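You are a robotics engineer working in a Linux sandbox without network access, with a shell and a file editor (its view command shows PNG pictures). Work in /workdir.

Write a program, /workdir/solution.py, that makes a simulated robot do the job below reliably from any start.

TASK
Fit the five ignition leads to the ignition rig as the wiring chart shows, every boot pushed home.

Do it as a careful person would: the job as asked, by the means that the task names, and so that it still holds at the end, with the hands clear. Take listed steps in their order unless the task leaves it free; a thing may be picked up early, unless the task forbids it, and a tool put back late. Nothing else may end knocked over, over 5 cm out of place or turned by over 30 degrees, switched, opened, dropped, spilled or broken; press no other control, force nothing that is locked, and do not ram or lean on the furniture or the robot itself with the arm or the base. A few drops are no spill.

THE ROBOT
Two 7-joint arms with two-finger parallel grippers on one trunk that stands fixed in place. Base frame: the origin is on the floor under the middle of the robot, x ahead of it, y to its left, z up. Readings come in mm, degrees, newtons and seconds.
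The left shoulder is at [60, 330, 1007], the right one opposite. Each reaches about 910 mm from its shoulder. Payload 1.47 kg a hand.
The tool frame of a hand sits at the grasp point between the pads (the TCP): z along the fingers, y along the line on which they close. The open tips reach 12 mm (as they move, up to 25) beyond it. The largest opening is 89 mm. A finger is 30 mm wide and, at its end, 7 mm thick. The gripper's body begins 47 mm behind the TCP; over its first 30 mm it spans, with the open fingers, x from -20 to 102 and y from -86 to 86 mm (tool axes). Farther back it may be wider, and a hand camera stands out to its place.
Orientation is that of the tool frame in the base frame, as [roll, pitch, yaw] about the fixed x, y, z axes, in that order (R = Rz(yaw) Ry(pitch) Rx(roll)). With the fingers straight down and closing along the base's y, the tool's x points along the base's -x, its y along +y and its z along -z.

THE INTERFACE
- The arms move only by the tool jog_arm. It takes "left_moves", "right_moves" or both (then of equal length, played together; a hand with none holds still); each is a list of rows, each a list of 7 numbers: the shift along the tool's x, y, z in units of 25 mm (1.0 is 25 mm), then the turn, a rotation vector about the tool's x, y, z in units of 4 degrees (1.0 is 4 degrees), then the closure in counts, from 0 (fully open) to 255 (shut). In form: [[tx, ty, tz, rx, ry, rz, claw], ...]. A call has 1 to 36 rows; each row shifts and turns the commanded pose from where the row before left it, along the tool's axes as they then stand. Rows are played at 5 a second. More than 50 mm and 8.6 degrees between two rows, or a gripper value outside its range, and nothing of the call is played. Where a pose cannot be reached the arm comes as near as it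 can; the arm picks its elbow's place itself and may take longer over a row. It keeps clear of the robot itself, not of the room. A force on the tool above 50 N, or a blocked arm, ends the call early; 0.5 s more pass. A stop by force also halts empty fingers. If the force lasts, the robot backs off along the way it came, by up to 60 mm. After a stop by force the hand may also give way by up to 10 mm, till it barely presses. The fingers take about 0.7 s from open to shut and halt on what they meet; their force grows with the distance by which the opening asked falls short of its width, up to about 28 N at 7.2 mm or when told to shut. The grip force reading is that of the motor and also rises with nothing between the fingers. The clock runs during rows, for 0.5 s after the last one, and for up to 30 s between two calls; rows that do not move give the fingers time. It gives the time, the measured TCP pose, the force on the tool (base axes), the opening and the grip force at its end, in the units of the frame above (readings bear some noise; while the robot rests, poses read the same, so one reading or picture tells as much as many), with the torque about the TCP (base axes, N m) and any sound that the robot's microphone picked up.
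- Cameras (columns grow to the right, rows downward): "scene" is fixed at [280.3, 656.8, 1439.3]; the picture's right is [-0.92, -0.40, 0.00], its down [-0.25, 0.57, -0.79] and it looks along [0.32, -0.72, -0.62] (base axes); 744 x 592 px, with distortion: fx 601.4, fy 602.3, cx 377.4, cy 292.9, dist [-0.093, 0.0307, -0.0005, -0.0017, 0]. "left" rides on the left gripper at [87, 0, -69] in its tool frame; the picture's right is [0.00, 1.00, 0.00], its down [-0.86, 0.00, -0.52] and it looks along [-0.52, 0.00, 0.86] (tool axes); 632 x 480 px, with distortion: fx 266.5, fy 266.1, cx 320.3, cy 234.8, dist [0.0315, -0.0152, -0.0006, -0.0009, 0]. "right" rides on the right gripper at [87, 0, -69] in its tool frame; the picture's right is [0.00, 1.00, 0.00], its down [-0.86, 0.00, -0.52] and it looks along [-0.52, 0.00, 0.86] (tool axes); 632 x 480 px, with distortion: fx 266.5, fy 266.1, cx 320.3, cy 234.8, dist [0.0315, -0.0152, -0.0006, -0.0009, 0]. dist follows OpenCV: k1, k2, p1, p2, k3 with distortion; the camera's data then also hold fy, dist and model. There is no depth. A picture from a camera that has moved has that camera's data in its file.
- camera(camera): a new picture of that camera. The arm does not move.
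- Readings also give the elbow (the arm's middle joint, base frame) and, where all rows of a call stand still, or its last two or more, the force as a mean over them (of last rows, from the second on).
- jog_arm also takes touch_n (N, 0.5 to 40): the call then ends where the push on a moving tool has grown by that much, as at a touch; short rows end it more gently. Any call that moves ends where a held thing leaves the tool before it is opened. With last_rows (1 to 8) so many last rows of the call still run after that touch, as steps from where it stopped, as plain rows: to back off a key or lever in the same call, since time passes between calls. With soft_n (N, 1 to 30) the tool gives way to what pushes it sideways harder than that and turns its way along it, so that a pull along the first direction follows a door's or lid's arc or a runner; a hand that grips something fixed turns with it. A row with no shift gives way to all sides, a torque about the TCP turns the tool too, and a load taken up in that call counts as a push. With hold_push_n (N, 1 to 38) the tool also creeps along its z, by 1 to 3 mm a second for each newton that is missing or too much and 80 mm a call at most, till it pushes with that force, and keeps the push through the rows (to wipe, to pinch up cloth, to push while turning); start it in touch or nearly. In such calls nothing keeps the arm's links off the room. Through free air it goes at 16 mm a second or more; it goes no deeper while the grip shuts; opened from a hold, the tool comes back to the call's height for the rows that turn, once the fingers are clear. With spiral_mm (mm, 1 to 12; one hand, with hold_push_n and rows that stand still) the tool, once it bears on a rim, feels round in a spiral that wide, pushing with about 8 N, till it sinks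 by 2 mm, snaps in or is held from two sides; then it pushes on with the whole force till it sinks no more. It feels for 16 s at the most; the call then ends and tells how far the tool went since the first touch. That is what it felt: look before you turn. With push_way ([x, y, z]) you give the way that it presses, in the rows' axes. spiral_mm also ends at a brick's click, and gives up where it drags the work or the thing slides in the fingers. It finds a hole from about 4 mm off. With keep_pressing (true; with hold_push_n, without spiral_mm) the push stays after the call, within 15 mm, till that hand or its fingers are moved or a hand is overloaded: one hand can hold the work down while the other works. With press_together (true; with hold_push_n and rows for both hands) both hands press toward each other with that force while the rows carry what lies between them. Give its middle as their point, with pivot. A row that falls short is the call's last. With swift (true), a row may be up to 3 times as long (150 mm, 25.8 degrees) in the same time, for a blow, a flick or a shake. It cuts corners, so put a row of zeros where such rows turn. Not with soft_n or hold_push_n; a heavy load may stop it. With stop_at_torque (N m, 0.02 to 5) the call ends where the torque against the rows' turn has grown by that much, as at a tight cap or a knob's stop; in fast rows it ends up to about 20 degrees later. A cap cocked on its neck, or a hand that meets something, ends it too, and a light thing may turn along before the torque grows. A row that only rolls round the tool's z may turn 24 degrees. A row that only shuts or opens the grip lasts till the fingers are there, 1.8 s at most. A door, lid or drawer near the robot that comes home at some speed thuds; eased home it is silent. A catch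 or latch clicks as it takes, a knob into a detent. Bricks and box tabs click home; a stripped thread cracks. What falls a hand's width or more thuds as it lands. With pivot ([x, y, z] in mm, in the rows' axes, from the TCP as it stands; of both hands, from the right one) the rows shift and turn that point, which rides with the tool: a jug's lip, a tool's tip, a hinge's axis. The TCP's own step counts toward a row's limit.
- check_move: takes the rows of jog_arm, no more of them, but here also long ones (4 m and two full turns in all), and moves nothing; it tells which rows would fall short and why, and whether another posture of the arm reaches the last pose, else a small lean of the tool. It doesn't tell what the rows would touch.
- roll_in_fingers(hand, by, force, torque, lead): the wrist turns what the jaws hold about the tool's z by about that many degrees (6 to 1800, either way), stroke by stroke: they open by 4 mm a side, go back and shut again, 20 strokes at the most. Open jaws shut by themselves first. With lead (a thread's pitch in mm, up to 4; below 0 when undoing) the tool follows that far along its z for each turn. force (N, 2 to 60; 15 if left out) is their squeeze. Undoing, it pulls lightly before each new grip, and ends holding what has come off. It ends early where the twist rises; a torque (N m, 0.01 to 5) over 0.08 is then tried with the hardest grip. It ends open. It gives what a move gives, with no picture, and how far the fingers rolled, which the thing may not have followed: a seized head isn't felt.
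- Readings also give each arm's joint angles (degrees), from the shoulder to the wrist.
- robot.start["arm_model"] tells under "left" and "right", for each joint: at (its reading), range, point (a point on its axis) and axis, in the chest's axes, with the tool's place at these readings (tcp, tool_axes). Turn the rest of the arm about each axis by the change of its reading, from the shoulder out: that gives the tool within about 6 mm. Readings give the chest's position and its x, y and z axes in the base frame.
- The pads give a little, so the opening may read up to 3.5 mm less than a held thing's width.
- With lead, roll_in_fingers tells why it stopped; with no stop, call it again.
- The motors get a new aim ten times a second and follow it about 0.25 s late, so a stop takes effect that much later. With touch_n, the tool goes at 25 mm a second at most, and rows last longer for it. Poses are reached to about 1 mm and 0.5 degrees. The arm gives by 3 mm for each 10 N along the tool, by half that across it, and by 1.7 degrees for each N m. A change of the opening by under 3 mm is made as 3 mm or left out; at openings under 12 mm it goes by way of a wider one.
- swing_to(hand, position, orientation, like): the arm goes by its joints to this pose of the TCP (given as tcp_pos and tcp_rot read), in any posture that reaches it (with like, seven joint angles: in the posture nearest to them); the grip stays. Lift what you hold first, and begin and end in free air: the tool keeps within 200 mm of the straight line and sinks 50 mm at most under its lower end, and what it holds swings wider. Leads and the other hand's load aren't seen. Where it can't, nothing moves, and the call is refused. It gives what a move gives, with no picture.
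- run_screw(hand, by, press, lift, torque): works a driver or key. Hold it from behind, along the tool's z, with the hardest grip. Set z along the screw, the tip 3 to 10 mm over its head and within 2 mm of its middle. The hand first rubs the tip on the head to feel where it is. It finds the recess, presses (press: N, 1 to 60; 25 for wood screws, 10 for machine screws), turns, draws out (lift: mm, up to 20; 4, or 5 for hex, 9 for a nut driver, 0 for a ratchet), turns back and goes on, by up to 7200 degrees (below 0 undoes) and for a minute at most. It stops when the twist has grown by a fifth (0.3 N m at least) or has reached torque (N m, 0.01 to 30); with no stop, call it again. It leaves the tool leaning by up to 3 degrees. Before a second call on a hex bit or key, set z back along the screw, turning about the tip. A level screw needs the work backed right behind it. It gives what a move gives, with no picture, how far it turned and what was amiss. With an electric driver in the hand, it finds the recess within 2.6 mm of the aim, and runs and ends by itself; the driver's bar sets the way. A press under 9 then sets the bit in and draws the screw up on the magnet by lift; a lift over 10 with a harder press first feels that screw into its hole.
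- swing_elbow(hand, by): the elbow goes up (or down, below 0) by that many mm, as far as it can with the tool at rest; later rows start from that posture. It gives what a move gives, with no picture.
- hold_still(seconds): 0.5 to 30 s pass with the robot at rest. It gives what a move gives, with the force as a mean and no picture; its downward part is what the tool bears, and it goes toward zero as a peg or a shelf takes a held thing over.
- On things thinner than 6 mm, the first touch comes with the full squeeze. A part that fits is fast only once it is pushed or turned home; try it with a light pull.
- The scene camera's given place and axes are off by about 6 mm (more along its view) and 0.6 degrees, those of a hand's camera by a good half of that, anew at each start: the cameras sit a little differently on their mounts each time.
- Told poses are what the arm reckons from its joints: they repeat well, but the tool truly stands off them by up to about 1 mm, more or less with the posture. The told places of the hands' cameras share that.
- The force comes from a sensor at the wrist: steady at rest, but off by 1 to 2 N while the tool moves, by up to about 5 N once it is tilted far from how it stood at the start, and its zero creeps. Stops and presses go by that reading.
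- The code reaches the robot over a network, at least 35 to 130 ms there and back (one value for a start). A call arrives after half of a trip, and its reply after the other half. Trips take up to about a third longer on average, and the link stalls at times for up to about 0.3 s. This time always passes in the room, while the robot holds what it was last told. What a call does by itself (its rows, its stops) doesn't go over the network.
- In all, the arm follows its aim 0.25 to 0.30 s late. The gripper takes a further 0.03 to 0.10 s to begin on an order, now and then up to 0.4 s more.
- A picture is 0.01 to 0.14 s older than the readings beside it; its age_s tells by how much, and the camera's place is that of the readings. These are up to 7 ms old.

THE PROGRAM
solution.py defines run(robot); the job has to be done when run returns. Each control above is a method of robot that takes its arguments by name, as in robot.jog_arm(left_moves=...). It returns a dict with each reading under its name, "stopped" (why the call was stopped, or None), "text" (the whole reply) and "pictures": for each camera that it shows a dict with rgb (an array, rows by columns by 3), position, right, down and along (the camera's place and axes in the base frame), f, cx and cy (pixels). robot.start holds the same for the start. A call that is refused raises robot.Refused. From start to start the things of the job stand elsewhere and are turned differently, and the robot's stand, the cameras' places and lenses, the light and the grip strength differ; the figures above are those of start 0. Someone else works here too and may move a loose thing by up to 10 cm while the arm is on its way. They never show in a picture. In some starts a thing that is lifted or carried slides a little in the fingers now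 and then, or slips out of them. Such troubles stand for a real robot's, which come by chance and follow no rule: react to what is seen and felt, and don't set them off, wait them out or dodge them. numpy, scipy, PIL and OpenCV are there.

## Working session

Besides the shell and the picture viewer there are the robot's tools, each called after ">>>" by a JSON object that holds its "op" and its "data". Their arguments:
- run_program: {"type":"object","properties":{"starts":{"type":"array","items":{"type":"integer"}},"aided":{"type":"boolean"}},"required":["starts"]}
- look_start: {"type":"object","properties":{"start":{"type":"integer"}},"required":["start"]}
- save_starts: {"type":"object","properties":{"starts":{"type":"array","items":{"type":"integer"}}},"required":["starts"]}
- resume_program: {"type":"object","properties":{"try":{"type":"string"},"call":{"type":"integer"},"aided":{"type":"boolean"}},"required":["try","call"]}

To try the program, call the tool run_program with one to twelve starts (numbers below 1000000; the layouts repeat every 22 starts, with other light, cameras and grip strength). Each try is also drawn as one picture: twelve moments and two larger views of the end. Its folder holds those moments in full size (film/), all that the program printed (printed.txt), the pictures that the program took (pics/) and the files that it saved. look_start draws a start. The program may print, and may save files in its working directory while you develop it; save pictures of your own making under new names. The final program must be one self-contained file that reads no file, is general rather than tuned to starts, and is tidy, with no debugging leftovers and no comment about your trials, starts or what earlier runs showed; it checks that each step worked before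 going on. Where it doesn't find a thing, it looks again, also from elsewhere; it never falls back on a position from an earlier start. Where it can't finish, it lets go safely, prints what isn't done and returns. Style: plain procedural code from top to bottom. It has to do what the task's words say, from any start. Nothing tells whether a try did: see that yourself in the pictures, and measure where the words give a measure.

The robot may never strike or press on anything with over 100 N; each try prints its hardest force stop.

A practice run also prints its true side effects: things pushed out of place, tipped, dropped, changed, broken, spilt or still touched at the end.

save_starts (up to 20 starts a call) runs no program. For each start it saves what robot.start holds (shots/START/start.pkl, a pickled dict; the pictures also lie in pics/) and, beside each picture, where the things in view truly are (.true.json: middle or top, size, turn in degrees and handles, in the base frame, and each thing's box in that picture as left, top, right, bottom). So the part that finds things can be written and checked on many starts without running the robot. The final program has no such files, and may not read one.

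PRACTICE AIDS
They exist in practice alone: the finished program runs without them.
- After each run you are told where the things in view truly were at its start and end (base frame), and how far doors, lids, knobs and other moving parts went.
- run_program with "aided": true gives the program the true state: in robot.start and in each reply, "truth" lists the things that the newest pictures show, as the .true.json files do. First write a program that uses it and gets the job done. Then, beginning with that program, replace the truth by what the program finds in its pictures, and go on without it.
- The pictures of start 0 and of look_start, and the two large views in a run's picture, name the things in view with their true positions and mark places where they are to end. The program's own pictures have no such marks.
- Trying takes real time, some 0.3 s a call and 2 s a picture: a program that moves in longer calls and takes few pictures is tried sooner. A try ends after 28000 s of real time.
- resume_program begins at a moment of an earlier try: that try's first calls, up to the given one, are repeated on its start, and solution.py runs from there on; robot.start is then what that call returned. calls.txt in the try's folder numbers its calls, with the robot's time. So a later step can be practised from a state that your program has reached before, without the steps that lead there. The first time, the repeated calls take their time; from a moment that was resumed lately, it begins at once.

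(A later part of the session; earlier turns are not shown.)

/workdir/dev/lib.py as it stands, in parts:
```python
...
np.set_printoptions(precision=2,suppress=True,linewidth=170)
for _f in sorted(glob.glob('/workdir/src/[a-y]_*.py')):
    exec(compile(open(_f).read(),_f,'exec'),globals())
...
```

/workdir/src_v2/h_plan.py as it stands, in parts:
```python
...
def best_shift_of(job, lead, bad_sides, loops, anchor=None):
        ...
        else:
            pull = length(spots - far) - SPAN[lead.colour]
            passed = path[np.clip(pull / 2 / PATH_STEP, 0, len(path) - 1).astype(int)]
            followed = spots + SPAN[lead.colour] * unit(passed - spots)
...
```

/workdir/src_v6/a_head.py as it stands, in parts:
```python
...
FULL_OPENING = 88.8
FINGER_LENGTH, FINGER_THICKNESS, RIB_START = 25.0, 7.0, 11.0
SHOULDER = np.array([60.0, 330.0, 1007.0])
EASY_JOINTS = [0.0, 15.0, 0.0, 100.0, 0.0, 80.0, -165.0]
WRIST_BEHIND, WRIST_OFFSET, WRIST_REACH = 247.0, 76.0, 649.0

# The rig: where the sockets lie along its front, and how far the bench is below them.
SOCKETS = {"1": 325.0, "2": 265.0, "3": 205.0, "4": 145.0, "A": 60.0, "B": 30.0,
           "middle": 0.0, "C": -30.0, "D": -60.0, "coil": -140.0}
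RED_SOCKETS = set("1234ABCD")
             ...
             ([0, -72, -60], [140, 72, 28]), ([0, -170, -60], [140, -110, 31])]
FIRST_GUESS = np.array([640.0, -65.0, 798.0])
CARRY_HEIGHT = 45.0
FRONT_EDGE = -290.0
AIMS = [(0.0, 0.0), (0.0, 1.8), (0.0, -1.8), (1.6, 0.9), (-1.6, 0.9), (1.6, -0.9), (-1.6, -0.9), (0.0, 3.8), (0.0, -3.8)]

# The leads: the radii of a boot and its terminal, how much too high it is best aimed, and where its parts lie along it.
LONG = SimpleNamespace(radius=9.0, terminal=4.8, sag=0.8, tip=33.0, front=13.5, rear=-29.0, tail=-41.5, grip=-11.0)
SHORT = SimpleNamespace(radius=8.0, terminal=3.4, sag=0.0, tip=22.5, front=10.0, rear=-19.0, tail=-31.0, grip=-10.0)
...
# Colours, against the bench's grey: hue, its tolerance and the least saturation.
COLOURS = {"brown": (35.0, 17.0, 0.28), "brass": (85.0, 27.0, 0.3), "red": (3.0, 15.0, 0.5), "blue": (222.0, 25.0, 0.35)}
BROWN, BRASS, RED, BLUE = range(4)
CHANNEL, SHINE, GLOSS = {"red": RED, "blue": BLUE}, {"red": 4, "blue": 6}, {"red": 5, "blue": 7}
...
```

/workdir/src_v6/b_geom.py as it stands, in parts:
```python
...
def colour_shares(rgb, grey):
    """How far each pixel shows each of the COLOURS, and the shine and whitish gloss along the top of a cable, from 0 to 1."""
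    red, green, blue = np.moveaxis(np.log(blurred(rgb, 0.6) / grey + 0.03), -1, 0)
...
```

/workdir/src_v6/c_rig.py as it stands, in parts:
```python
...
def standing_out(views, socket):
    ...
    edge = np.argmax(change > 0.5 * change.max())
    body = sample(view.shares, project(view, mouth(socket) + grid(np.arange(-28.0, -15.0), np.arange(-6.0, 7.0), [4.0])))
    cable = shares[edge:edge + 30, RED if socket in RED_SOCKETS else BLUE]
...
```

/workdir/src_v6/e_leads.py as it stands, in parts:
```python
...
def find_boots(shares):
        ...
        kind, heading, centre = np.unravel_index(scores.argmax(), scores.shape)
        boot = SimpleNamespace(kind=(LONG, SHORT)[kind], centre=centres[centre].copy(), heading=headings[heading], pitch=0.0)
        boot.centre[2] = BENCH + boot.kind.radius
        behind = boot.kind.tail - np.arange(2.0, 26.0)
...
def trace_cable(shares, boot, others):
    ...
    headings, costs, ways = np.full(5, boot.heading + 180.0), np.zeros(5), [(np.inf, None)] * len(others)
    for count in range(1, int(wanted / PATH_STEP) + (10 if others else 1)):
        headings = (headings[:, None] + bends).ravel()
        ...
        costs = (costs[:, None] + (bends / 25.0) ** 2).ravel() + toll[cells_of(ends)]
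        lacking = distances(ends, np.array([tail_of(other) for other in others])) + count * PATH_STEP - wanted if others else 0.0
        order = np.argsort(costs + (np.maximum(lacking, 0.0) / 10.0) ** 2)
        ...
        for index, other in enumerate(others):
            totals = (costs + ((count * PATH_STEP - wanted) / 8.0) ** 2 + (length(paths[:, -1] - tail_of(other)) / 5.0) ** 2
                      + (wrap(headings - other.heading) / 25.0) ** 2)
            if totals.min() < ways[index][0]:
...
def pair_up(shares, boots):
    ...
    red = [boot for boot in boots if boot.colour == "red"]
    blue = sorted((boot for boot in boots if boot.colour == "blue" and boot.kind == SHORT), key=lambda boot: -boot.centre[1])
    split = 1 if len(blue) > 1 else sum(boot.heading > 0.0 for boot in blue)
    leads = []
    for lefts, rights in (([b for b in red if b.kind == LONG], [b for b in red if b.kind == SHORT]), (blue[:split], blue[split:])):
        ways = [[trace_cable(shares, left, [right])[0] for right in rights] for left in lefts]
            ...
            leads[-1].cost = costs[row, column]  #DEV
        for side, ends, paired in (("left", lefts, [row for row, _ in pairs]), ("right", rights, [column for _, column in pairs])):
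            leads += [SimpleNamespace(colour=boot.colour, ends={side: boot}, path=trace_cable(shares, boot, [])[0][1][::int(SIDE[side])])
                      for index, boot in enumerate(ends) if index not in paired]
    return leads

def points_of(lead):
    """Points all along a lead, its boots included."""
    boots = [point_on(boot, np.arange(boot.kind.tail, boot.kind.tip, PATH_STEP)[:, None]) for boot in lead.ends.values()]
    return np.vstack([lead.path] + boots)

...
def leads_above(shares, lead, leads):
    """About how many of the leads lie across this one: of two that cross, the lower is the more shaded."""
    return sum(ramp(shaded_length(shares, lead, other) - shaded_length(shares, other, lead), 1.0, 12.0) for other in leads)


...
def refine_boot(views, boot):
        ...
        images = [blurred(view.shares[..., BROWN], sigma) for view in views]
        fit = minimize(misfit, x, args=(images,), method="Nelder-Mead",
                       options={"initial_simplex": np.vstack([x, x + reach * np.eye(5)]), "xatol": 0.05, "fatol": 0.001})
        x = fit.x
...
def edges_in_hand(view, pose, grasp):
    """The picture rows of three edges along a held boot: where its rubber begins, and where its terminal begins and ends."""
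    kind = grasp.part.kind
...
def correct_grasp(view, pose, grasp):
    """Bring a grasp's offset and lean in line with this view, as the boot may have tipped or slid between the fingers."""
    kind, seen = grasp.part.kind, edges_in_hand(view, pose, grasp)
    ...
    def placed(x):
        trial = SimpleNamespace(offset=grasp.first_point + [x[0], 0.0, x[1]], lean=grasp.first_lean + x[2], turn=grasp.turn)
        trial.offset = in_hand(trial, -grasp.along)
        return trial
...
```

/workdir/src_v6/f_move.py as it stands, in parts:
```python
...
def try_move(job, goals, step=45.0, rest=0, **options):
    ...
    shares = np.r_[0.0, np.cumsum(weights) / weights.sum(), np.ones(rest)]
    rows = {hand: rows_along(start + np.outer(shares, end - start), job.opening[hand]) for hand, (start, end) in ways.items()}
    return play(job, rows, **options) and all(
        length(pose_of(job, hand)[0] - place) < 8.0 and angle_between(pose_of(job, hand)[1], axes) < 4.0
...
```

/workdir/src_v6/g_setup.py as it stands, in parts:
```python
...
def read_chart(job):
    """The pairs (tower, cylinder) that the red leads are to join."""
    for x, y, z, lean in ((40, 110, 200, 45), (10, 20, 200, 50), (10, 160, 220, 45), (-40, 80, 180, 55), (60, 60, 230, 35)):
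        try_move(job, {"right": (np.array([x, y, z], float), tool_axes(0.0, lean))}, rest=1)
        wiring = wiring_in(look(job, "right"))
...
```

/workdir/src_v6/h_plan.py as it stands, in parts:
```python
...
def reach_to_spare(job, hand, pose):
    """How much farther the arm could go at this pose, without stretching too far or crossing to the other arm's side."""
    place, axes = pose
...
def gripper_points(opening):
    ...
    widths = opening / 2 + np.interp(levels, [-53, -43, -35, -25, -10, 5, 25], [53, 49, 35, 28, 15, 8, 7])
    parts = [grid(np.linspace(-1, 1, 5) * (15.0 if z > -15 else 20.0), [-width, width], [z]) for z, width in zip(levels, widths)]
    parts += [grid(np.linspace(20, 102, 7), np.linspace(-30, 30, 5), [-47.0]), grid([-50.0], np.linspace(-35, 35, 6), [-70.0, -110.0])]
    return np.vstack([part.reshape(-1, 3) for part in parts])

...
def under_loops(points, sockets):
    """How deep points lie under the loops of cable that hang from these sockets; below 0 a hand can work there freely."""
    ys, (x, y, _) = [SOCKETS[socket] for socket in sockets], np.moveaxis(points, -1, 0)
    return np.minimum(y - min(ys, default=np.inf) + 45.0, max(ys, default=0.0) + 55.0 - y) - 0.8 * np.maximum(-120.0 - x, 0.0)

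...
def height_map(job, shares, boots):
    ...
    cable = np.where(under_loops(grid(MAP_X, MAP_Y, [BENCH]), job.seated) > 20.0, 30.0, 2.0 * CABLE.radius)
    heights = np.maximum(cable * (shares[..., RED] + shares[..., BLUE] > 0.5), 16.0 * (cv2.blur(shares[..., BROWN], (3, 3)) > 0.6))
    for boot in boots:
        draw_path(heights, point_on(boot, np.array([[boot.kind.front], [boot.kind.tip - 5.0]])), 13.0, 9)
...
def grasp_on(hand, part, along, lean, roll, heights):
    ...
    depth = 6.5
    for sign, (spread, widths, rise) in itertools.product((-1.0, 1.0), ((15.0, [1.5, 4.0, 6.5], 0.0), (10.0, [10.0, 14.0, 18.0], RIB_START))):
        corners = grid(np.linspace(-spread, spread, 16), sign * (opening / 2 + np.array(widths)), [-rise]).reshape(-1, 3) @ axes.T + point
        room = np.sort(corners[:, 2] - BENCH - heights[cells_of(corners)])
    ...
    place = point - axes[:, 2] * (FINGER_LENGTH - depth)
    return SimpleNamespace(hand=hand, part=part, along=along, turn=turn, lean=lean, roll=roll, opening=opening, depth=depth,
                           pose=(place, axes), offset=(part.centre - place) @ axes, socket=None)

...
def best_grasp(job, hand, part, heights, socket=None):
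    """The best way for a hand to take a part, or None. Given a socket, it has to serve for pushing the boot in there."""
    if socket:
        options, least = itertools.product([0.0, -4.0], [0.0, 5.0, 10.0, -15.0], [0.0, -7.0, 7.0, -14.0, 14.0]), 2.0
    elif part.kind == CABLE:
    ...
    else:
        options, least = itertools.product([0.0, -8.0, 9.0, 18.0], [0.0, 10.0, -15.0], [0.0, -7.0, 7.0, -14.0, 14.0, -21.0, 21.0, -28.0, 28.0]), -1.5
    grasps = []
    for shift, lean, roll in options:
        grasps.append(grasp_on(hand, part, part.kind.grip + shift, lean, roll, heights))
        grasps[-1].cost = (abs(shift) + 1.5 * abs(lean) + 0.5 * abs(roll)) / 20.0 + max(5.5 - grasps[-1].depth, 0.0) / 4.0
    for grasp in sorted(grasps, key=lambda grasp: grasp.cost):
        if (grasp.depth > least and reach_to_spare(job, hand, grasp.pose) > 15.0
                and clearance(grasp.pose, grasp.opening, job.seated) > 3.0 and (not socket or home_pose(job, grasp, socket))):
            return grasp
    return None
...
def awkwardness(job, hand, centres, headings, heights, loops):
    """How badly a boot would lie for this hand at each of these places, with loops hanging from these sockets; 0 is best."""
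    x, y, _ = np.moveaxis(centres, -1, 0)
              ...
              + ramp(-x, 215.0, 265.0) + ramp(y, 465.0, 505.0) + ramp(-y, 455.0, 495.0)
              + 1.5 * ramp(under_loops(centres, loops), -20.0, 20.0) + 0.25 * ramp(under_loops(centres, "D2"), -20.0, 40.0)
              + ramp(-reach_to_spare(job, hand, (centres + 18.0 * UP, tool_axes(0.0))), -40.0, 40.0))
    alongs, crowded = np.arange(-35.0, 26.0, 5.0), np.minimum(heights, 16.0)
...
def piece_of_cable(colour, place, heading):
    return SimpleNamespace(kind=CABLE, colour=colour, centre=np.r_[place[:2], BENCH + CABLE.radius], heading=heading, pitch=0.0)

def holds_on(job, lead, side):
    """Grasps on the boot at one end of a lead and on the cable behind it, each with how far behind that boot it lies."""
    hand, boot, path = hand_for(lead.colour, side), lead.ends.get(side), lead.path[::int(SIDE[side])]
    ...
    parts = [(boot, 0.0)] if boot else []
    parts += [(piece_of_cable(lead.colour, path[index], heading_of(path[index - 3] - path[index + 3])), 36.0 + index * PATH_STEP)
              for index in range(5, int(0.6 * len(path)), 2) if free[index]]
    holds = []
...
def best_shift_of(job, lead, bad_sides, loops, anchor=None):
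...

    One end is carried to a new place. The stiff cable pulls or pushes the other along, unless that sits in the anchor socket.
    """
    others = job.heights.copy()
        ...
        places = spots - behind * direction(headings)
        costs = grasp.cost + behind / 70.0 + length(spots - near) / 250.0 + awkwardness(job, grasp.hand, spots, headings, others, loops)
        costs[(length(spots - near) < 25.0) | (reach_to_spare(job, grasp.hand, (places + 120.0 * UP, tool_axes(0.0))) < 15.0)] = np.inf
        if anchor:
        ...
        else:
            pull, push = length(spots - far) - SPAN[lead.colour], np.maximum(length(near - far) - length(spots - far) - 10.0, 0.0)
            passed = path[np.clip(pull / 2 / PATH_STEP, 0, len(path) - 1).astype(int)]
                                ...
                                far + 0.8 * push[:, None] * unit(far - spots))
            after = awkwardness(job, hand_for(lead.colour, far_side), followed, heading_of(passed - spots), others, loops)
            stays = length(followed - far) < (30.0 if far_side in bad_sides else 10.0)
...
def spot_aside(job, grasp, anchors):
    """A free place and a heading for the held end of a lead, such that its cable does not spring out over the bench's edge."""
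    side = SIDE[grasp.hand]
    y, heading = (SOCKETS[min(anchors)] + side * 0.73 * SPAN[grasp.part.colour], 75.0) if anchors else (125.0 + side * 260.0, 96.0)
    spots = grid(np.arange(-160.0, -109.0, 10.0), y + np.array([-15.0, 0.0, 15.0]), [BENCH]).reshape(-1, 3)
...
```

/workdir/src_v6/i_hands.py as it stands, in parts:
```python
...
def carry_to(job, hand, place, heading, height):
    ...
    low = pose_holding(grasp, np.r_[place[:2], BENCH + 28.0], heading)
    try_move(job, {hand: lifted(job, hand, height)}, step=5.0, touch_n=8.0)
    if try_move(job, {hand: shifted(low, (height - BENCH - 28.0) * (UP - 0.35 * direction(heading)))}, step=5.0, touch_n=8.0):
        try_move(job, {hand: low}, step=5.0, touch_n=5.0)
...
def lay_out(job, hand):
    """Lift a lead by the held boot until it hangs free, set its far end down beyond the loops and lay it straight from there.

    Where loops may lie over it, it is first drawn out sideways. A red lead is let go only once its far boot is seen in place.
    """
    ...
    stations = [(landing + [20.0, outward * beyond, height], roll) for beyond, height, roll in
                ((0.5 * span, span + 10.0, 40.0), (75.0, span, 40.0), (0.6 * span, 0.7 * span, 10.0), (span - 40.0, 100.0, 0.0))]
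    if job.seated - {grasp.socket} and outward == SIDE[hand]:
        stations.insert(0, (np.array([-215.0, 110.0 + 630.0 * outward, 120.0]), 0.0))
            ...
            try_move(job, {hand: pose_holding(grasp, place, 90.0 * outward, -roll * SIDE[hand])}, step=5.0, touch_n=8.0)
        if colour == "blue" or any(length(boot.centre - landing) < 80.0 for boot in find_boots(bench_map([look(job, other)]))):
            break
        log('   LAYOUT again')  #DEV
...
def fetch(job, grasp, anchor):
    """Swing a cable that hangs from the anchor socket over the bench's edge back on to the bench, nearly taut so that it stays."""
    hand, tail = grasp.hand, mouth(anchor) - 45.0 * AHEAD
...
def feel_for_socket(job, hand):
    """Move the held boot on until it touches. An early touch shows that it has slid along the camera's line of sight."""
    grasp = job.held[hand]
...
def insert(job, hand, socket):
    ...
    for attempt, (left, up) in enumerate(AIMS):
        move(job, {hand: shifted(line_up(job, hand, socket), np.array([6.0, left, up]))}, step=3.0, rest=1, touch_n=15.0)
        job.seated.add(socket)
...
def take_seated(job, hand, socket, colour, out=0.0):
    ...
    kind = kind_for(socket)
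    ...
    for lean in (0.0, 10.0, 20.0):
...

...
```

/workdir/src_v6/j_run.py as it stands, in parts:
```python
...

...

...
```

```bash
cd /workdir; cp -r src src_v7; cd dev; cat > tidy1.py <<'E'
from ed import *
A,B,C,E,F,G,H,I,J='a_head.py b_geom.py c_rig.py e_leads.py f_move.py g_setup.py h_plan.py i_hands.py j_run.py'.split()
sub(A,'FINGER_LENGTH, FINGER_THICKNESS, RIB_START = 25.0, 7.0, 11.0','FINGER_LENGTH, RIB_START = 25.0, 11.0')
sub(A,'''FRONT_EDGE = -290.0
AIMS = [(0.0, 0.0), (0.0, 1.8), (0.0, -1.8), (1.6, 0.9), (-1.6, 0.9), (1.6, -0.9), (-1.6, -0.9), (0.0, 3.8), (0.0, -3.8)]''',
'''FRONT_EDGE = -290.0

# How far to the left of a socket's middle and above it a boot is aimed, in turn, until it goes in.
AIMS = [(0.0, 0.0), (0.0, 1.8), (0.0, -1.8), (1.6, 0.9), (-1.6, 0.9), (1.6, -0.9), (-1.6, -0.9),
        (0.0, 3.8), (0.0, -3.8)]''')
sub(A,'''FIRST_GUESS = np.array([640.0, -65.0, 798.0])
CARRY_HEIGHT''','CARRY_HEIGHT')
sub(A,'''WRIST_BEHIND, WRIST_OFFSET, WRIST_REACH = 247.0, 76.0, 649.0
''','''WRIST_BEHIND, WRIST_OFFSET, WRIST_REACH = 247.0, 76.0, 649.0

# The middle of the region in which the rig is looked for, in the base frame.
SEARCH_MIDDLE = np.array([640.0, -65.0, 798.0])
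''')
sub(A,'''"brass": (85.0, 27.0, 0.3), "red"''','''"brass": (85.0, 27.0, 0.3),
           "red"''')
sub(B,'"""How far each pixel shows each of the COLOURS, and the shine and whitish gloss along the top of a cable, from 0 to 1."""',
      '"""How far each pixel shows each of the COLOURS, and the shine and whitish gloss on a cable, from 0 to 1."""')
sub(C,'''    body = sample(view.shares, project(view, mouth(socket) + grid(np.arange(-28.0, -15.0), np.arange(-6.0, 7.0), [4.0])))''',
'''    back = mouth(socket) + grid(np.arange(-28.0, -15.0), np.arange(-6.0, 7.0), [4.0])
    body = sample(view.shares, project(view, back))''')
sub(E,'''centre=centres[centre].copy(), heading=headings[heading], pitch=0.0)''','''centre=centres[centre].copy(),
                               heading=headings[heading], pitch=0.0)''')
sub(E,'''        lacking = distances(ends, np.array([tail_of(other) for other in others])) + count * PATH_STEP - wanted if others else 0.0''',
'''        lacking = distances(ends, tails) + count * PATH_STEP - wanted if others else 0.0''')
sub(E,'''    for count in range(1, int(wanted / PATH_STEP)''','''    tails = np.array([tail_of(other) for other in others])
    for count in range(1, int(wanted / PATH_STEP)''')
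sub(E,'''            totals = (costs + ((count * PATH_STEP - wanted) / 8.0) ** 2 + (length(paths[:, -1] - tail_of(other)) / 5.0) ** 2
                      + (wrap(headings - other.heading) / 25.0) ** 2)''','''            totals = (costs + ((count * PATH_STEP - wanted) / 8.0) ** 2
                      + (length(paths[:, -1] - tails[index]) / 5.0) ** 2 + (wrap(headings - other.heading) / 25.0) ** 2)''')
sub(E,'''    blue = sorted((boot for boot in boots if boot.colour == "blue" and boot.kind == SHORT), key=lambda boot: -boot.centre[1])''',
'''    longs, shorts = ([boot for boot in red if boot.kind == kind] for kind in (LONG, SHORT))
    blue = [boot for boot in boots if boot.colour == "blue" and boot.kind == SHORT]
    blue.sort(key=lambda boot: -boot.centre[1])''')
sub(E,'''(([b for b in red if b.kind == LONG], [b for b in red if b.kind == SHORT]), (blue[:split], blue[split:]))''','''((longs, shorts), (blue[:split], blue[split:]))''')
sub(E,'''        for side, ends, paired in (("left", lefts, [row for row, _ in pairs]), ("right", rights, [column for _, column in pairs])):
            leads += [SimpleNamespace(colour=boot.colour, ends={side: boot}, path=trace_cable(shares, boot, [])[0][1][::int(SIDE[side])])''',
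'''        for side, ends, paired in (("left", lefts, [row for row, _ in pairs]),
                                   ("right", rights, [column for _, column in pairs])):
            leads += [SimpleNamespace(colour=boot.colour, ends={side: boot},
                                      path=trace_cable(shares, boot, [])[0][1][::int(SIDE[side])])''')
sub(E,'''PATH_STEP)[:, None]) for boot in lead.ends.values()]''','''PATH_STEP)[:, None])
             for boot in lead.ends.values()]''')
sub(E,''', 1.0, 12.0) for other in leads)''',''', 1.0, 12.0)
               for other in leads)''')
sub(E,'''        fit = minimize(misfit, x, args=(images,), method="Nelder-Mead",
                       options={"initial_simplex": np.vstack([x, x + reach * np.eye(5)]), "xatol": 0.05, "fatol": 0.001})''',
'''        options = {"initial_simplex": np.vstack([x, x + reach * np.eye(5)]), "xatol": 0.05, "fatol": 0.001}
        fit = minimize(misfit, x, args=(images,), method="Nelder-Mead", options=options)''')
sub(E,'"""The picture rows of three edges along a held boot: where its rubber begins, and where its terminal begins and ends."""',
      '"""The picture rows of three edges along a held boot: its rubber\'s rear end and both ends of its terminal."""')
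sub(E,'"""Bring a grasp\'s offset and lean in line with this view, as the boot may have tipped or slid between the fingers."""',
      '"""Bring a grasp\'s offset and lean in line with this view, as the boot may have tipped or slid in the fingers."""')
sub(E,'''first_point + [x[0], 0.0, x[1]], lean=grasp.first_lean + x[2], turn=grasp.turn)''','''first_point + [x[0], 0.0, x[1]],
                                lean=grasp.first_lean + x[2], turn=grasp.turn)''')
sub(F,'''job.opening[hand]) for hand, (start, end) in ways.items()}''','''job.opening[hand])
            for hand, (start, end) in ways.items()}''')
sub(G,'''(10, 160, 220, 45), (-40, 80, 180, 55), (60, 60, 230, 35)):''','''(10, 160, 220, 45),
                          (-40, 80, 180, 55), (60, 60, 230, 35)):''')
sub(H,'"""How much farther the arm could go at this pose, without stretching too far or crossing to the other arm\'s side."""',
      '"""How much farther the arm could go at this pose, without overstretching or crossing to the other arm\'s side."""')
sub(H,'''[-width, width], [z]) for z, width in zip(levels, widths)]''','''[-width, width], [z])
             for z, width in zip(levels, widths)]''')
sub(H,'''[-47.0]), grid([-50.0]''','''[-47.0]),
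              grid([-50.0]''')
sub(H,'"""How deep points lie under the loops of cable that hang from these sockets; below 0 a hand can work there freely."""',
      '"""How deep points lie under the loops of cable that hang from these sockets; below 0 a hand can work there."""')
sub(H,'''    return np.minimum(y - min(ys, default=np.inf) + 45.0, max(ys, default=0.0) + 55.0 - y) - 0.8 * np.maximum(-120.0 - x, 0.0)''',
'''    across = np.minimum(y - min(ys, default=np.inf) + 45.0, max(ys, default=0.0) + 55.0 - y)
    return across - 0.8 * np.maximum(-120.0 - x, 0.0)''')
sub(H,'''shares[..., BLUE] > 0.5), 16.0 * (cv2.blur''','''shares[..., BLUE] > 0.5),
                         16.0 * (cv2.blur''')
sub(H,'''    for sign, (spread, widths, rise) in itertools.product((-1.0, 1.0), ((15.0, [1.5, 4.0, 6.5], 0.0), (10.0, [10.0, 14.0, 18.0], RIB_START))):
        corners = grid(np.linspace(-spread, spread, 16), sign * (opening / 2 + np.array(widths)), [-rise]).reshape(-1, 3) @ axes.T + point''',
'''    fingertip, rib = (15.0, [1.5, 4.0, 6.5], 0.0), (10.0, [10.0, 14.0, 18.0], RIB_START)
    for sign, (spread, widths, rise) in itertools.product((-1.0, 1.0), (fingertip, rib)):
        underside = grid(np.linspace(-spread, spread, 16), sign * (opening / 2 + np.array(widths)), [-rise])
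        corners = underside.reshape(-1, 3) @ axes.T + point''')
sub(H,'''roll=roll, opening=opening, depth=depth,
                           pose=''','''roll=roll, opening=opening,
                           depth=depth, pose=''')
sub(H,'"""The best way for a hand to take a part, or None. Given a socket, it has to serve for pushing the boot in there."""',
      '"""The best way for a hand to take a part, or None. Given a socket, it must serve to push the boot in there."""')
sub(H,'''    if socket:
        options, least = itertools.product([0.0, -4.0], [0.0, 5.0, 10.0, -15.0], [0.0, -7.0, 7.0, -14.0, 14.0]), 2.0''',
'''    rolls = [0.0, -7.0, 7.0, -14.0, 14.0, -21.0, 21.0, -28.0, 28.0]
    if socket:
        options, least = itertools.product([0.0, -4.0], [0.0, 5.0, 10.0, -15.0], rolls[:5]), 2.0''')
sub(H,'''[0.0, 10.0, -15.0], [0.0, -7.0, 7.0, -14.0, 14.0, -21.0, 21.0, -28.0, 28.0]), -1.5''','''[0.0, 10.0, -15.0], rolls), -1.5''')
sub(H,'''        grasps.append(grasp_on(hand, part, part.kind.grip + shift, lean, roll, heights))
        grasps[-1].cost = (abs(shift) + 1.5 * abs(lean) + 0.5 * abs(roll)) / 20.0 + max(5.5 - grasps[-1].depth, 0.0) / 4.0''',
'''        grasp = grasp_on(hand, part, part.kind.grip + shift, lean, roll, heights)
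        grasp.cost = (abs(shift) + 1.5 * abs(lean) + 0.5 * abs(roll)) / 20.0 + max(5.5 - grasp.depth, 0.0) / 4.0
        grasps.append(grasp)''')
sub(H,'''job.seated) > 3.0 and (not socket or''','''job.seated) > 3.0
                and (not socket or''')
sub(H,'"""How badly a boot would lie for this hand at each of these places, with loops hanging from these sockets; 0 is best."""',
      '"""How badly a boot would lie for this hand at each of these places, with loops at these sockets; 0 is best."""')
sub(H,'''-20.0, 20.0) + 0.25 * ramp(''','''-20.0, 20.0)
              + 0.25 * ramp(''')
sub(H,'''    return SimpleNamespace(kind=CABLE, colour=colour, centre=np.r_[place[:2], BENCH + CABLE.radius], heading=heading, pitch=0.0)''',
'''    centre = np.r_[place[:2], BENCH + CABLE.radius]
    return SimpleNamespace(kind=CABLE, colour=colour, centre=centre, heading=heading, pitch=0.0)''')
sub(H,'"""Grasps on the boot at one end of a lead and on the cable behind it, each with how far behind that boot it lies."""',
      '"""Grasps on the boot at one end of a lead and on its cable, each with how far behind that boot it lies."""')
sub(H,'''path[index + 3])), 36.0 + index * PATH_STEP)
              for index''','''path[index + 3])),
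               36.0 + index * PATH_STEP) for index''')
sub(H,'''The stiff cable pulls or pushes the other along, unless that sits in the anchor socket.''','''The stiff cable pulls or pushes the other along, unless that sits in the
    anchor socket.''')
sub(H,'''        costs = grasp.cost + behind / 70.0 + length(spots - near) / 250.0 + awkwardness(job, grasp.hand, spots, headings, others, loops)
        costs[(length(spots - near) < 25.0) | (reach_to_spare(job, grasp.hand, (places + 120.0 * UP, tool_axes(0.0))) < 15.0)] = np.inf''',
'''        costs = (grasp.cost + behind / 70.0 + length(spots - near) / 250.0
                 + awkwardness(job, grasp.hand, spots, headings, others, loops))
        too_far = reach_to_spare(job, grasp.hand, (places + 120.0 * UP, tool_axes(0.0))) < 15.0
        costs[(length(spots - near) < 25.0) | too_far] = np.inf''')
sub(H,'''            pull, push = length(spots - far) - SPAN[lead.colour], np.maximum(length(near - far) - length(spots - far) - 10.0, 0.0)''',
'''            pull = length(spots - far) - SPAN[lead.colour]
            push = np.maximum(length(near - far) - length(spots - far) - 10.0, 0.0)''')
sub(H,'''            after = awkwardness(job, hand_for(lead.colour, far_side), followed, heading_of(passed - spots), others, loops)''',
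'''            far_hand = hand_for(lead.colour, far_side)
            after = awkwardness(job, far_hand, followed, heading_of(passed - spots), others, loops)''')
sub(H,'"""A free place and a heading for the held end of a lead, such that its cable does not spring out over the bench\'s edge."""',
      '"""A free place and a heading for the held end of a lead, such that its cable does not spring off the bench."""')
sub(H,'''    side = SIDE[grasp.hand]
    y, heading = (SOCKETS[min(anchors)] + side * 0.73 * SPAN[grasp.part.colour], 75.0) if''','''    side, span = SIDE[grasp.hand], SPAN[grasp.part.colour]
    y, heading = (SOCKETS[min(anchors)] + side * 0.73 * span, 75.0) if''')
sub(I,'''    try_move(job, {hand: lifted(job, hand, height)}, step=5.0, touch_n=8.0)
    if try_move(job, {hand: shifted(low, (height - BENCH - 28.0) * (UP - 0.35 * direction(heading)))}, step=5.0, touch_n=8.0):''',
'''    high = shifted(low, (height - BENCH - 28.0) * (UP - 0.35 * direction(heading)))
    try_move(job, {hand: lifted(job, hand, height)}, step=5.0, touch_n=8.0)
    if try_move(job, {hand: high}, step=5.0, touch_n=8.0):''')
sub(I,'''"""Lift a lead by the held boot until it hangs free, set its far end down beyond the loops and lay it straight from there.

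    Where loops may lie over it, it is first drawn out sideways. A red lead is let go only once its far boot is seen in place.''',
'''"""Lift a lead by the held boot until it hangs free, set its far end down beyond the loops and lay it straight.

    Where loops may lie over it, it is first drawn out sideways. A red lead is let go only once its far boot is seen
    in place.''')
sub(I,'''(75.0, span, 40.0), (0.6 * span''','''(75.0, span, 40.0),
                 (0.6 * span''')
sub(I,'''< 80.0 for boot in find_boots(bench_map([look(job, other)]))):''','''< 80.0
                                   for boot in find_boots(bench_map([look(job, other)]))):''')
sub(I,'"""Swing a cable that hangs from the anchor socket over the bench\'s edge back on to the bench, nearly taut so that it stays."""',
      '"""Swing a cable that hangs from the anchor socket over the edge back on to the bench, nearly taut to stay there."""')
sub(I,'"""Move the held boot on until it touches. An early touch shows that it has slid along the camera\'s line of sight."""',
      '"""Move the held boot on until it touches. An early touch shows that it has slid away from the hand\'s camera."""')
sub(I,'''        move(job, {hand: shifted(line_up(job, hand, socket), np.array([6.0, left, up]))}, step=3.0, rest=1, touch_n=15.0)''',
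'''        aim = shifted(line_up(job, hand, socket), np.array([6.0, left, up]))
        move(job, {hand: aim}, step=3.0, rest=1, touch_n=15.0)''')
sub(I,'''    boot = SimpleNamespace(kind=kind, colour=colour, centre=mouth(socket) - (kind.front + out) * AHEAD, heading=0.0, pitch=0.0)''',
'''    centre = mouth(socket) - (kind.front + out) * AHEAD
    boot = SimpleNamespace(kind=kind, colour=colour, centre=centre, heading=0.0, pitch=0.0)''')
sub(I,'''        return held_point(job, hand, kind.tail) if hand in job.held else mouth(sockets[hand]) + (kind.tail - kind.front) * AHEAD''',
'''        if hand in job.held:
            return held_point(job, hand, kind.tail)
        return mouth(sockets[hand]) + (kind.tail - kind.front) * AHEAD''')
sub(I,'''* unit(apart), step=1.5 if length(apart)''','''* unit(apart),
          step=1.5 if length(apart)''')
sub(J,'''    A lead is fitted once both its boots can be taken and its loop will cover no other boot; until then leads are shifted.
    The longer that goes on, the more is left to chance, so that no fruitless shift is repeated for ever.''',
'''    A lead is fitted once both its boots can be taken and its loop will cover no other boot; until then leads are
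    shifted. The longer that goes on, the more is left to chance, so that no fruitless shift is repeated for ever.''')
sub(J,'''loops), loops)) for lead in leads if covered_sides(lead, loops)]''','''loops), loops))
               for lead in leads if covered_sides(lead, loops)]''')
sub(J,'''            if lead.path[-1, 1] > -350.0 and any(touches(lead, points_of(other), 14.0) for other in leads if other.colour == "red"):''',
'''            reds = [other for other in leads if other.colour == "red"]
            if lead.path[-1, 1] > -350.0 and any(touches(lead, points_of(other), 14.0) for other in reds):''')
sub(J,'''            shifts += [clearing_shift(job, other, {"left"}, loops) for other in leads if other.colour == "blue" and other.buried < 0.5
                       and any(touches(other, boot.centre[None], 26.0) for side, boot in lead.ends.items() if side not in grasps)]''',
'''            blocked = [boot for side, boot in lead.ends.items() if side not in grasps]
            shifts += [clearing_shift(job, other, {"left"}, loops) for other in leads if other.colour == "blue"
                       and other.buried < 0.5 and any(touches(other, boot.centre[None], 26.0) for boot in blocked)]''')
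sub(J,'''                yield (-4.0 if has_strayed(job, lead) else burden + 1.3) + 2.0 * failures_at(job, grasp.part) + weariness(), hoist, grasp''',
'''                cost = -4.0 if has_strayed(job, lead) else burden + 1.3
                yield cost + 2.0 * failures_at(job, grasp.part) + weariness(), hoist, grasp''')
sub(J,'''"""The boots of this kind, each as a lead of its own, that may be the loose end of the half fitted lead; the likeliest first.

    That end has no partner on the bench (which counts 1), and it does not lie where another lead's boot lay (which counts 2).''',
'''"""The boots of this kind, each as a lead of its own, that may be the half fitted lead's loose end; likeliest first.

    That end has no partner on the bench (counts 1), and it does not lie where another lead's boot lay (counts 2).''')
sub(J,'''for socket in sorted(job.seated) if outs[socket] > 3.0''','''for socket in sorted(job.seated)
            if outs[socket] > 3.0''')
sub(J,''' for tower, cylinder in wiring] + [("blue", {"left": "middle", "right": "coil"})]''',''' for tower, cylinder in wiring]
    plan.append(("blue", {"left": "middle", "right": "coil"}))''')
sub(J,'"""Fit the loose end of a lead whose other end is in. If that keeps failing, unplug the lead and lay it out afresh."""',
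      '"""Fit the loose end of a lead whose other end is in. If that keeps failing, unplug it and lay it out afresh."""')
s=open('/workdir/src/'+J).read()
a=s.index('    job = SimpleNamespace(robot=robot'); b=s.index('chance=np.random.default_rng(0))')+len('chance=np.random.default_rng(0))')
s=s[:a]+'''    job = SimpleNamespace(robot=robot, reading=robot.start, rig=(SEARCH_MIDDLE, np.eye(3)),
                          opening={hand: FULL_OPENING for hand in HANDS},
                          camera_error={hand: np.zeros(6) for hand in HANDS},
                          held={}, seated=set(), snapped=set(), shares=None, heights=None, sockets={},
                          failures=[], strangers=[], snaps=0, shifts=0, setbacks=0,
                          tries=Counter(), pushes=Counter(), chance=np.random.default_rng(0))'''+s[b:]
open('/workdir/src/'+J,'w').write(s)
E
python tidy1.py; cd ..; grep -rn FIRST_GUESS src dev/lib.py dev/t42.py dev/mkexp.py; awk 'length>120 && !/#DEV/ {print FILENAME":"FNR": "length": "$0}' src/[a-y]_*.py; ./build.sh final; diff <(python -c "import ast;print(ast.unparse(ast.parse(open('old/final_candidate_1.py').read())))") <(python -c "import ast;print(ast.unparse(ast.parse(open('solution.py').read())))") | grep -v '"""' | cut -c1-220
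```

```text
src/i_hands.py:345: 122:         move(job, {hand: pose_holding(job.held[hand], before, heading_of(before - lead.path[-1]))}, step=5.0, touch_n=8.0)
1505 solution.py
21c21
< FINGER_LENGTH, FINGER_THICKNESS, RIB_START = (25.0, 7.0, 11.0)
---
> FINGER_LENGTH, RIB_START = (25.0, 11.0)
24a25
> SEARCH_MIDDLE = np.array([640.0, -65.0, 798.0])
31d31
< FIRST_GUESS = np.array([640.0, -65.0, 798.0])
143c143
---
227c227,228
<     body = sample(view.shares, project(view, mouth(socket) + grid(np.arange(-28.0, -15.0), np.arange(-6.0, 7.0), [4.0])))
---
>     back = mouth(socket) + grid(np.arange(-28.0, -15.0), np.arange(-6.0, 7.0), [4.0])
>     body = sample(view.shares, project(view, back))
323a325
>     tails = np.array([tail_of(other) for other in others])
328c330
<         lacking = distances(ends, np.array([tail_of(other) for other in others])) + count * PATH_STEP - wanted if others else 0.0
---
>         lacking = distances(ends, tails) + count * PATH_STEP - wanted if others else 0.0
335c337
<             totals = costs + ((count * PATH_STEP - wanted) / 8.0) ** 2 + (length(paths[:, -1] - tail_of(other)) / 5.0) ** 2 + (wrap(headings - other.heading) / 25.0) ** 2
---
>             totals = costs + ((count * PATH_STEP - wanted) / 8.0) ** 2 + (length(paths[:, -1] - tails[index]) / 5.0) ** 2 + (wrap(headings - other.heading) / 25.0) ** 2
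343c345,347
<     blue = sorted((boot for boot in boots if boot.colour == 'blue' and boot.kind == SHORT), key=lambda boot: -boot.centre[1])
---
>     longs, shorts = ([boot for boot in red if boot.kind == kind] for kind in (LONG, SHORT))
>     blue = [boot for boot in boots if boot.colour == 'blue' and boot.kind == SHORT]
>     blue.sort(key=lambda boot: -boot.centre[1])
346c350
<     for lefts, rights in (([b for b in red if b.kind == LONG], [b for b in red if b.kind == SHORT]), (blue[:split], blue[split:])):
---
>     for lefts, rights in ((longs, shorts), (blue[:split], blue[split:])):
404c408,409
<         fit = minimize(misfit, x, args=(images,), method='Nelder-Mead', options={'initial_simplex': np.vstack([x, x + reach * np.eye(5)]), 'xatol': 0.05, 'fatol': 0.001})
---
>         options = {'initial_simplex': np.vstack([x, x + reach * np.eye(5)]), 'xatol': 0.05, 'fatol': 0.001}
>         fit = minimize(misfit, x, args=(images,), method='Nelder-Mead', options=options)
414c419
---
427c432
---
592c597
---
613c618
---
615c620,621
<     return np.minimum(y - min(ys, default=np.inf) + 45.0, max(ys, default=0.0) + 55.0 - y) - 0.8 * np.maximum(-120.0 - x, 0.0)
---
>     across = np.minimum(y - min(ys, default=np.inf) + 45.0, max(ys, default=0.0) + 55.0 - y)
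>     return across - 0.8 * np.maximum(-120.0 - x, 0.0)
638,639c644,647
<     for sign, (spread, widths, rise) in itertools.product((-1.0, 1.0), ((15.0, [1.5, 4.0, 6.5], 0.0), (10.0, [10.0, 14.0, 18.0], RIB_START))):
<         corners = grid(np.linspace(-spread, spread, 16), sign * (opening / 2 + np.array(widths)), [-rise]).reshape(-1, 3) @ axes.T + point
---
>     fingertip, rib = ((15.0, [1.5, 4.0, 6.5], 0.0), (10.0, [10.0, 14.0, 18.0], RIB_START))
>     for sign, (spread, widths, rise) in itertools.product((-1.0, 1.0), (fingertip, rib)):
>         underside = grid(np.linspace(-spread, spread, 16), sign * (opening / 2 + np.array(widths)), [-rise])
>         corners = underside.reshape(-1, 3) @ axes.T + point
657c665,666
---
>     rolls = [0.0, -7.0, 7.0, -14.0, 14.0, -21.0, 21.0, -28.0, 28.0]
659c668
<         options, least = (itertools.product([0.0, -4.0], [0.0, 5.0, 10.0, -15.0], [0.0, -7.0, 7.0, -14.0, 14.0]), 2.0)
---
>         options, least = (itertools.product([0.0, -4.0], [0.0, 5.0, 10.0, -15.0], rolls[:5]), 2.0)
663c672
<         options, least = (itertools.product([0.0, -8.0, 9.0, 18.0], [0.0, 10.0, -15.0], [0.0, -7.0, 7.0, -14.0, 14.0, -21.0, 21.0, -28.0, 28.0]), -1.5)
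---
>         options, least = (itertools.product([0.0, -8.0, 9.0, 18.0], [0.0, 10.0, -15.0], rolls), -1.5)
666,667c675,677
<         grasps.append(grasp_on(hand, part, part.kind.grip + shift, lean, roll, heights))
<         grasps[-1].cost = (abs(shift) + 1.5 * abs(lean) + 0.5 * abs(roll)) / 20.0 + max(5.5 - grasps[-1].depth, 0.0) / 4.0
---
>         grasp = grasp_on(hand, part, part.kind.grip + shift, lean, roll, heights)
>         grasp.cost = (abs(shift) + 1.5 * abs(lean) + 0.5 * abs(roll)) / 20.0 + max(5.5 - grasp.depth, 0.0) / 4.0
>         grasps.append(grasp)
682c692
---
689c699,700
<     return SimpleNamespace(kind=CABLE, colour=colour, centre=np.r_[place[:2], BENCH + CABLE.radius], heading=heading, pitch=0.0)
---
>     centre = np.r_[place[:2], BENCH + CABLE.radius]
>     return SimpleNamespace(kind=CABLE, colour=colour, centre=centre, heading=heading, pitch=0.0)
692c703
---
720c731,732
<     One end is carried to a new place. The stiff cable pulls or pushes the other along, unless that sits in the anchor socket.
---
>     One end is carried to a new place. The stiff cable pulls or pushes the other along, unless that sits in the
>     anchor socket.
738c750,751
<         costs[(length(spots - near) < 25.0) | (reach_to_spare(job, grasp.hand, (places + 120.0 * UP, tool_axes(0.0))) < 15.0)] = np.inf
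---
>         too_far = reach_to_spare(job, grasp.hand, (places + 120.0 * UP, tool_axes(0.0))) < 15.0
>         costs[(length(spots - near) < 25.0) | too_far] = np.inf
742c755,756
<             pull, push = (length(spots - far) - SPAN[lead.colour], np.maximum(length(near - far) - length(spots - far) - 10.0, 0.0))
---
>             pull = length(spots - far) - SPAN[lead.colour]
>             push = np.maximum(length(near - far) - length(spots - far) - 10.0, 0.0)
745c759,760
<             after = awkwardness(job, hand_for(lead.colour, far_side), followed, heading_of(passed - spots), others, loops)
---
>             far_hand = hand_for(lead.colour, far_side)
>             after = awkwardness(job, far_hand, followed, heading_of(passed - spots), others, loops)
756,758c771,773
<     side = SIDE[grasp.hand]
<     y, heading = (SOCKETS[min(anchors)] + side * 0.73 * SPAN[grasp.part.colour], 75.0) if anchors else (125.0 + side * 260.0, 96.0)
---
>     side, span = (SIDE[grasp.hand], SPAN[grasp.part.colour])
>     y, heading = (SOCKETS[min(anchors)] + side * 0.73 * span, 75.0) if anchors else (125.0 + side * 260.0, 96.0)
856a872
>     high = shifted(low, (height - BENCH - 28.0) * (UP - 0.35 * direction(heading)))
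858c874
<     if try_move(job, {hand: shifted(low, (height - BENCH - 28.0) * (UP - 0.35 * direction(heading)))}, step=5.0, touch_n=8.0):
---
>     if try_move(job, {hand: high}, step=5.0, touch_n=8.0):
868c884
---
870c886,887
<     Where loops may lie over it, it is first drawn out sideways. A red lead is let go only once its far boot is seen in place.
---
>     Where loops may lie over it, it is first drawn out sideways. A red lead is let go only once its far boot is seen
>     in place.
895c912
---
920c937
---
975c992,993
<         move(job, {hand: shifted(line_up(job, hand, socket), np.array([6.0, left, up]))}, step=3.0, rest=1, touch_n=15.0)
---
>         aim = shifted(line_up(job, hand, socket), np.array([6.0, left, up]))
>         move(job, {hand: aim}, step=3.0, rest=1, touch_n=15.0)
989c1007,1008
<     boot = SimpleNamespace(kind=kind, colour=colour, centre=mouth(socket) - (kind.front + out) * AHEAD, heading=0.0, pitch=0.0)
---
>     centre = mouth(socket) - (kind.front + out) * AHEAD
>     boot = SimpleNamespace(kind=kind, colour=colour, centre=centre, heading=0.0, pitch=0.0)
1013c1032,1034
<         return held_point(job, hand, kind.tail) if hand in job.held else mouth(sockets[hand]) + (kind.tail - kind.front) * AHEAD
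---
>         if hand in job.held:
>             return held_point(job, hand, kind.tail)
>         return mouth(sockets[hand]) + (kind.tail - kind.front) * AHEAD
1083,1084c1104,1105
<     A lead is fitted once both its boots can be taken and its loop will cover no other boot; until then leads are shifted.
<     The longer that goes on, the more is left to chance, so that no fruitless shift is repeated for ever.
---
>     A lead is fitted once both its boots can be taken and its loop will cover no other boot; until then leads are
>     shifted. The longer that goes on, the more is left to chance, so that no fruitless shift is repeated for ever.
1094c1115,1116
<             if lead.path[-1, 1] > -350.0 and any((touches(lead, points_of(other), 14.0) for other in leads if other.colour == 'red')):
---
>             reds = [other for other in leads if other.colour == 'red']
>             if lead.path[-1, 1] > -350.0 and any((touches(lead, points_of(other), 14.0) for other in reds)):
1105c1127,1128
<             shifts += [clearing_shift(job, other, {'left'}, loops) for other in leads if other.colour == 'blue' and other.buried < 0.5 and any((touches(other, boot.centre[None], 26.0) for side, boot in lead.ends.items(
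---
>             blocked = [boot for side, boot in lead.ends.items() if side not in grasps]
>             shifts += [clearing_shift(job, other, {'left'}, loops) for other in leads if other.colour == 'blue' and other.buried < 0.5 and any((touches(other, boot.centre[None], 26.0) for boot in blocked))]
1107c1130,1131
<                 yield ((-4.0 if has_strayed(job, lead) else burden + 1.3) + 2.0 * failures_at(job, grasp.part) + weariness(), hoist, grasp)
---
>                 cost = -4.0 if has_strayed(job, lead) else burden + 1.3
>                 yield (cost + 2.0 * failures_at(job, grasp.part) + weariness(), hoist, grasp)
1130c1154
---
1132c1156
<     That end has no partner on the bench (which counts 1), and it does not lie where another lead's boot lay (which counts 2).
---
>     That end has no partner on the bench (counts 1), and it does not lie where another lead's boot lay (counts 2).
1138c1162
---
1201c1225,1226
<     plan = [('red', {'left': cylinder, 'right': tower}) for tower, cylinder in wiring] + [('blue', {'left': 'middle', 'right': 'coil'})]
---
>     plan = [('red', {'left': cylinder, 'right': tower}) for tower, cylinder in wiring]
>     plan.append(('blue', {'left': 'middle', 'right': 'coil'}))
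1216c1241
<     job = SimpleNamespace(robot=robot, reading=robot.start, rig=(FIRST_GUESS, np.eye(3)), held={}, seated=set(), snapped=set(), opening={hand: FULL_OPENING for hand in HANDS}, camera_error={hand: np.zeros(6) for hand i
---
>     job = SimpleNamespace(robot=robot, reading=robot.start, rig=(SEARCH_MIDDLE, np.eye(3)), opening={hand: FULL_OPENING for hand in HANDS}, camera_error={hand: np.zeros(6) for hand in HANDS}, held={}, seated=set(), sna
```

```bash
cd /workdir/dev; python - <<'E'
from ed import *
sub('i_hands.py','''        move(job, {hand: pose_holding(job.held[hand], before, heading_of(before - lead.path[-1]))}, step=5.0, touch_n=8.0)''',
'''        heading = heading_of(before - lead.path[-1])
        move(job, {hand: pose_holding(job.held[hand], before, heading)}, step=5.0, touch_n=8.0)''')
E
cd ..; ./build.sh dev; ./build.sh final; cp solution.py old/final_candidate_2.py; md5sum solution.py
```

```text
1611 solution.py
1506 solution.py
2e85e83add14b3149678e5f7dfb76590  solution.py
```

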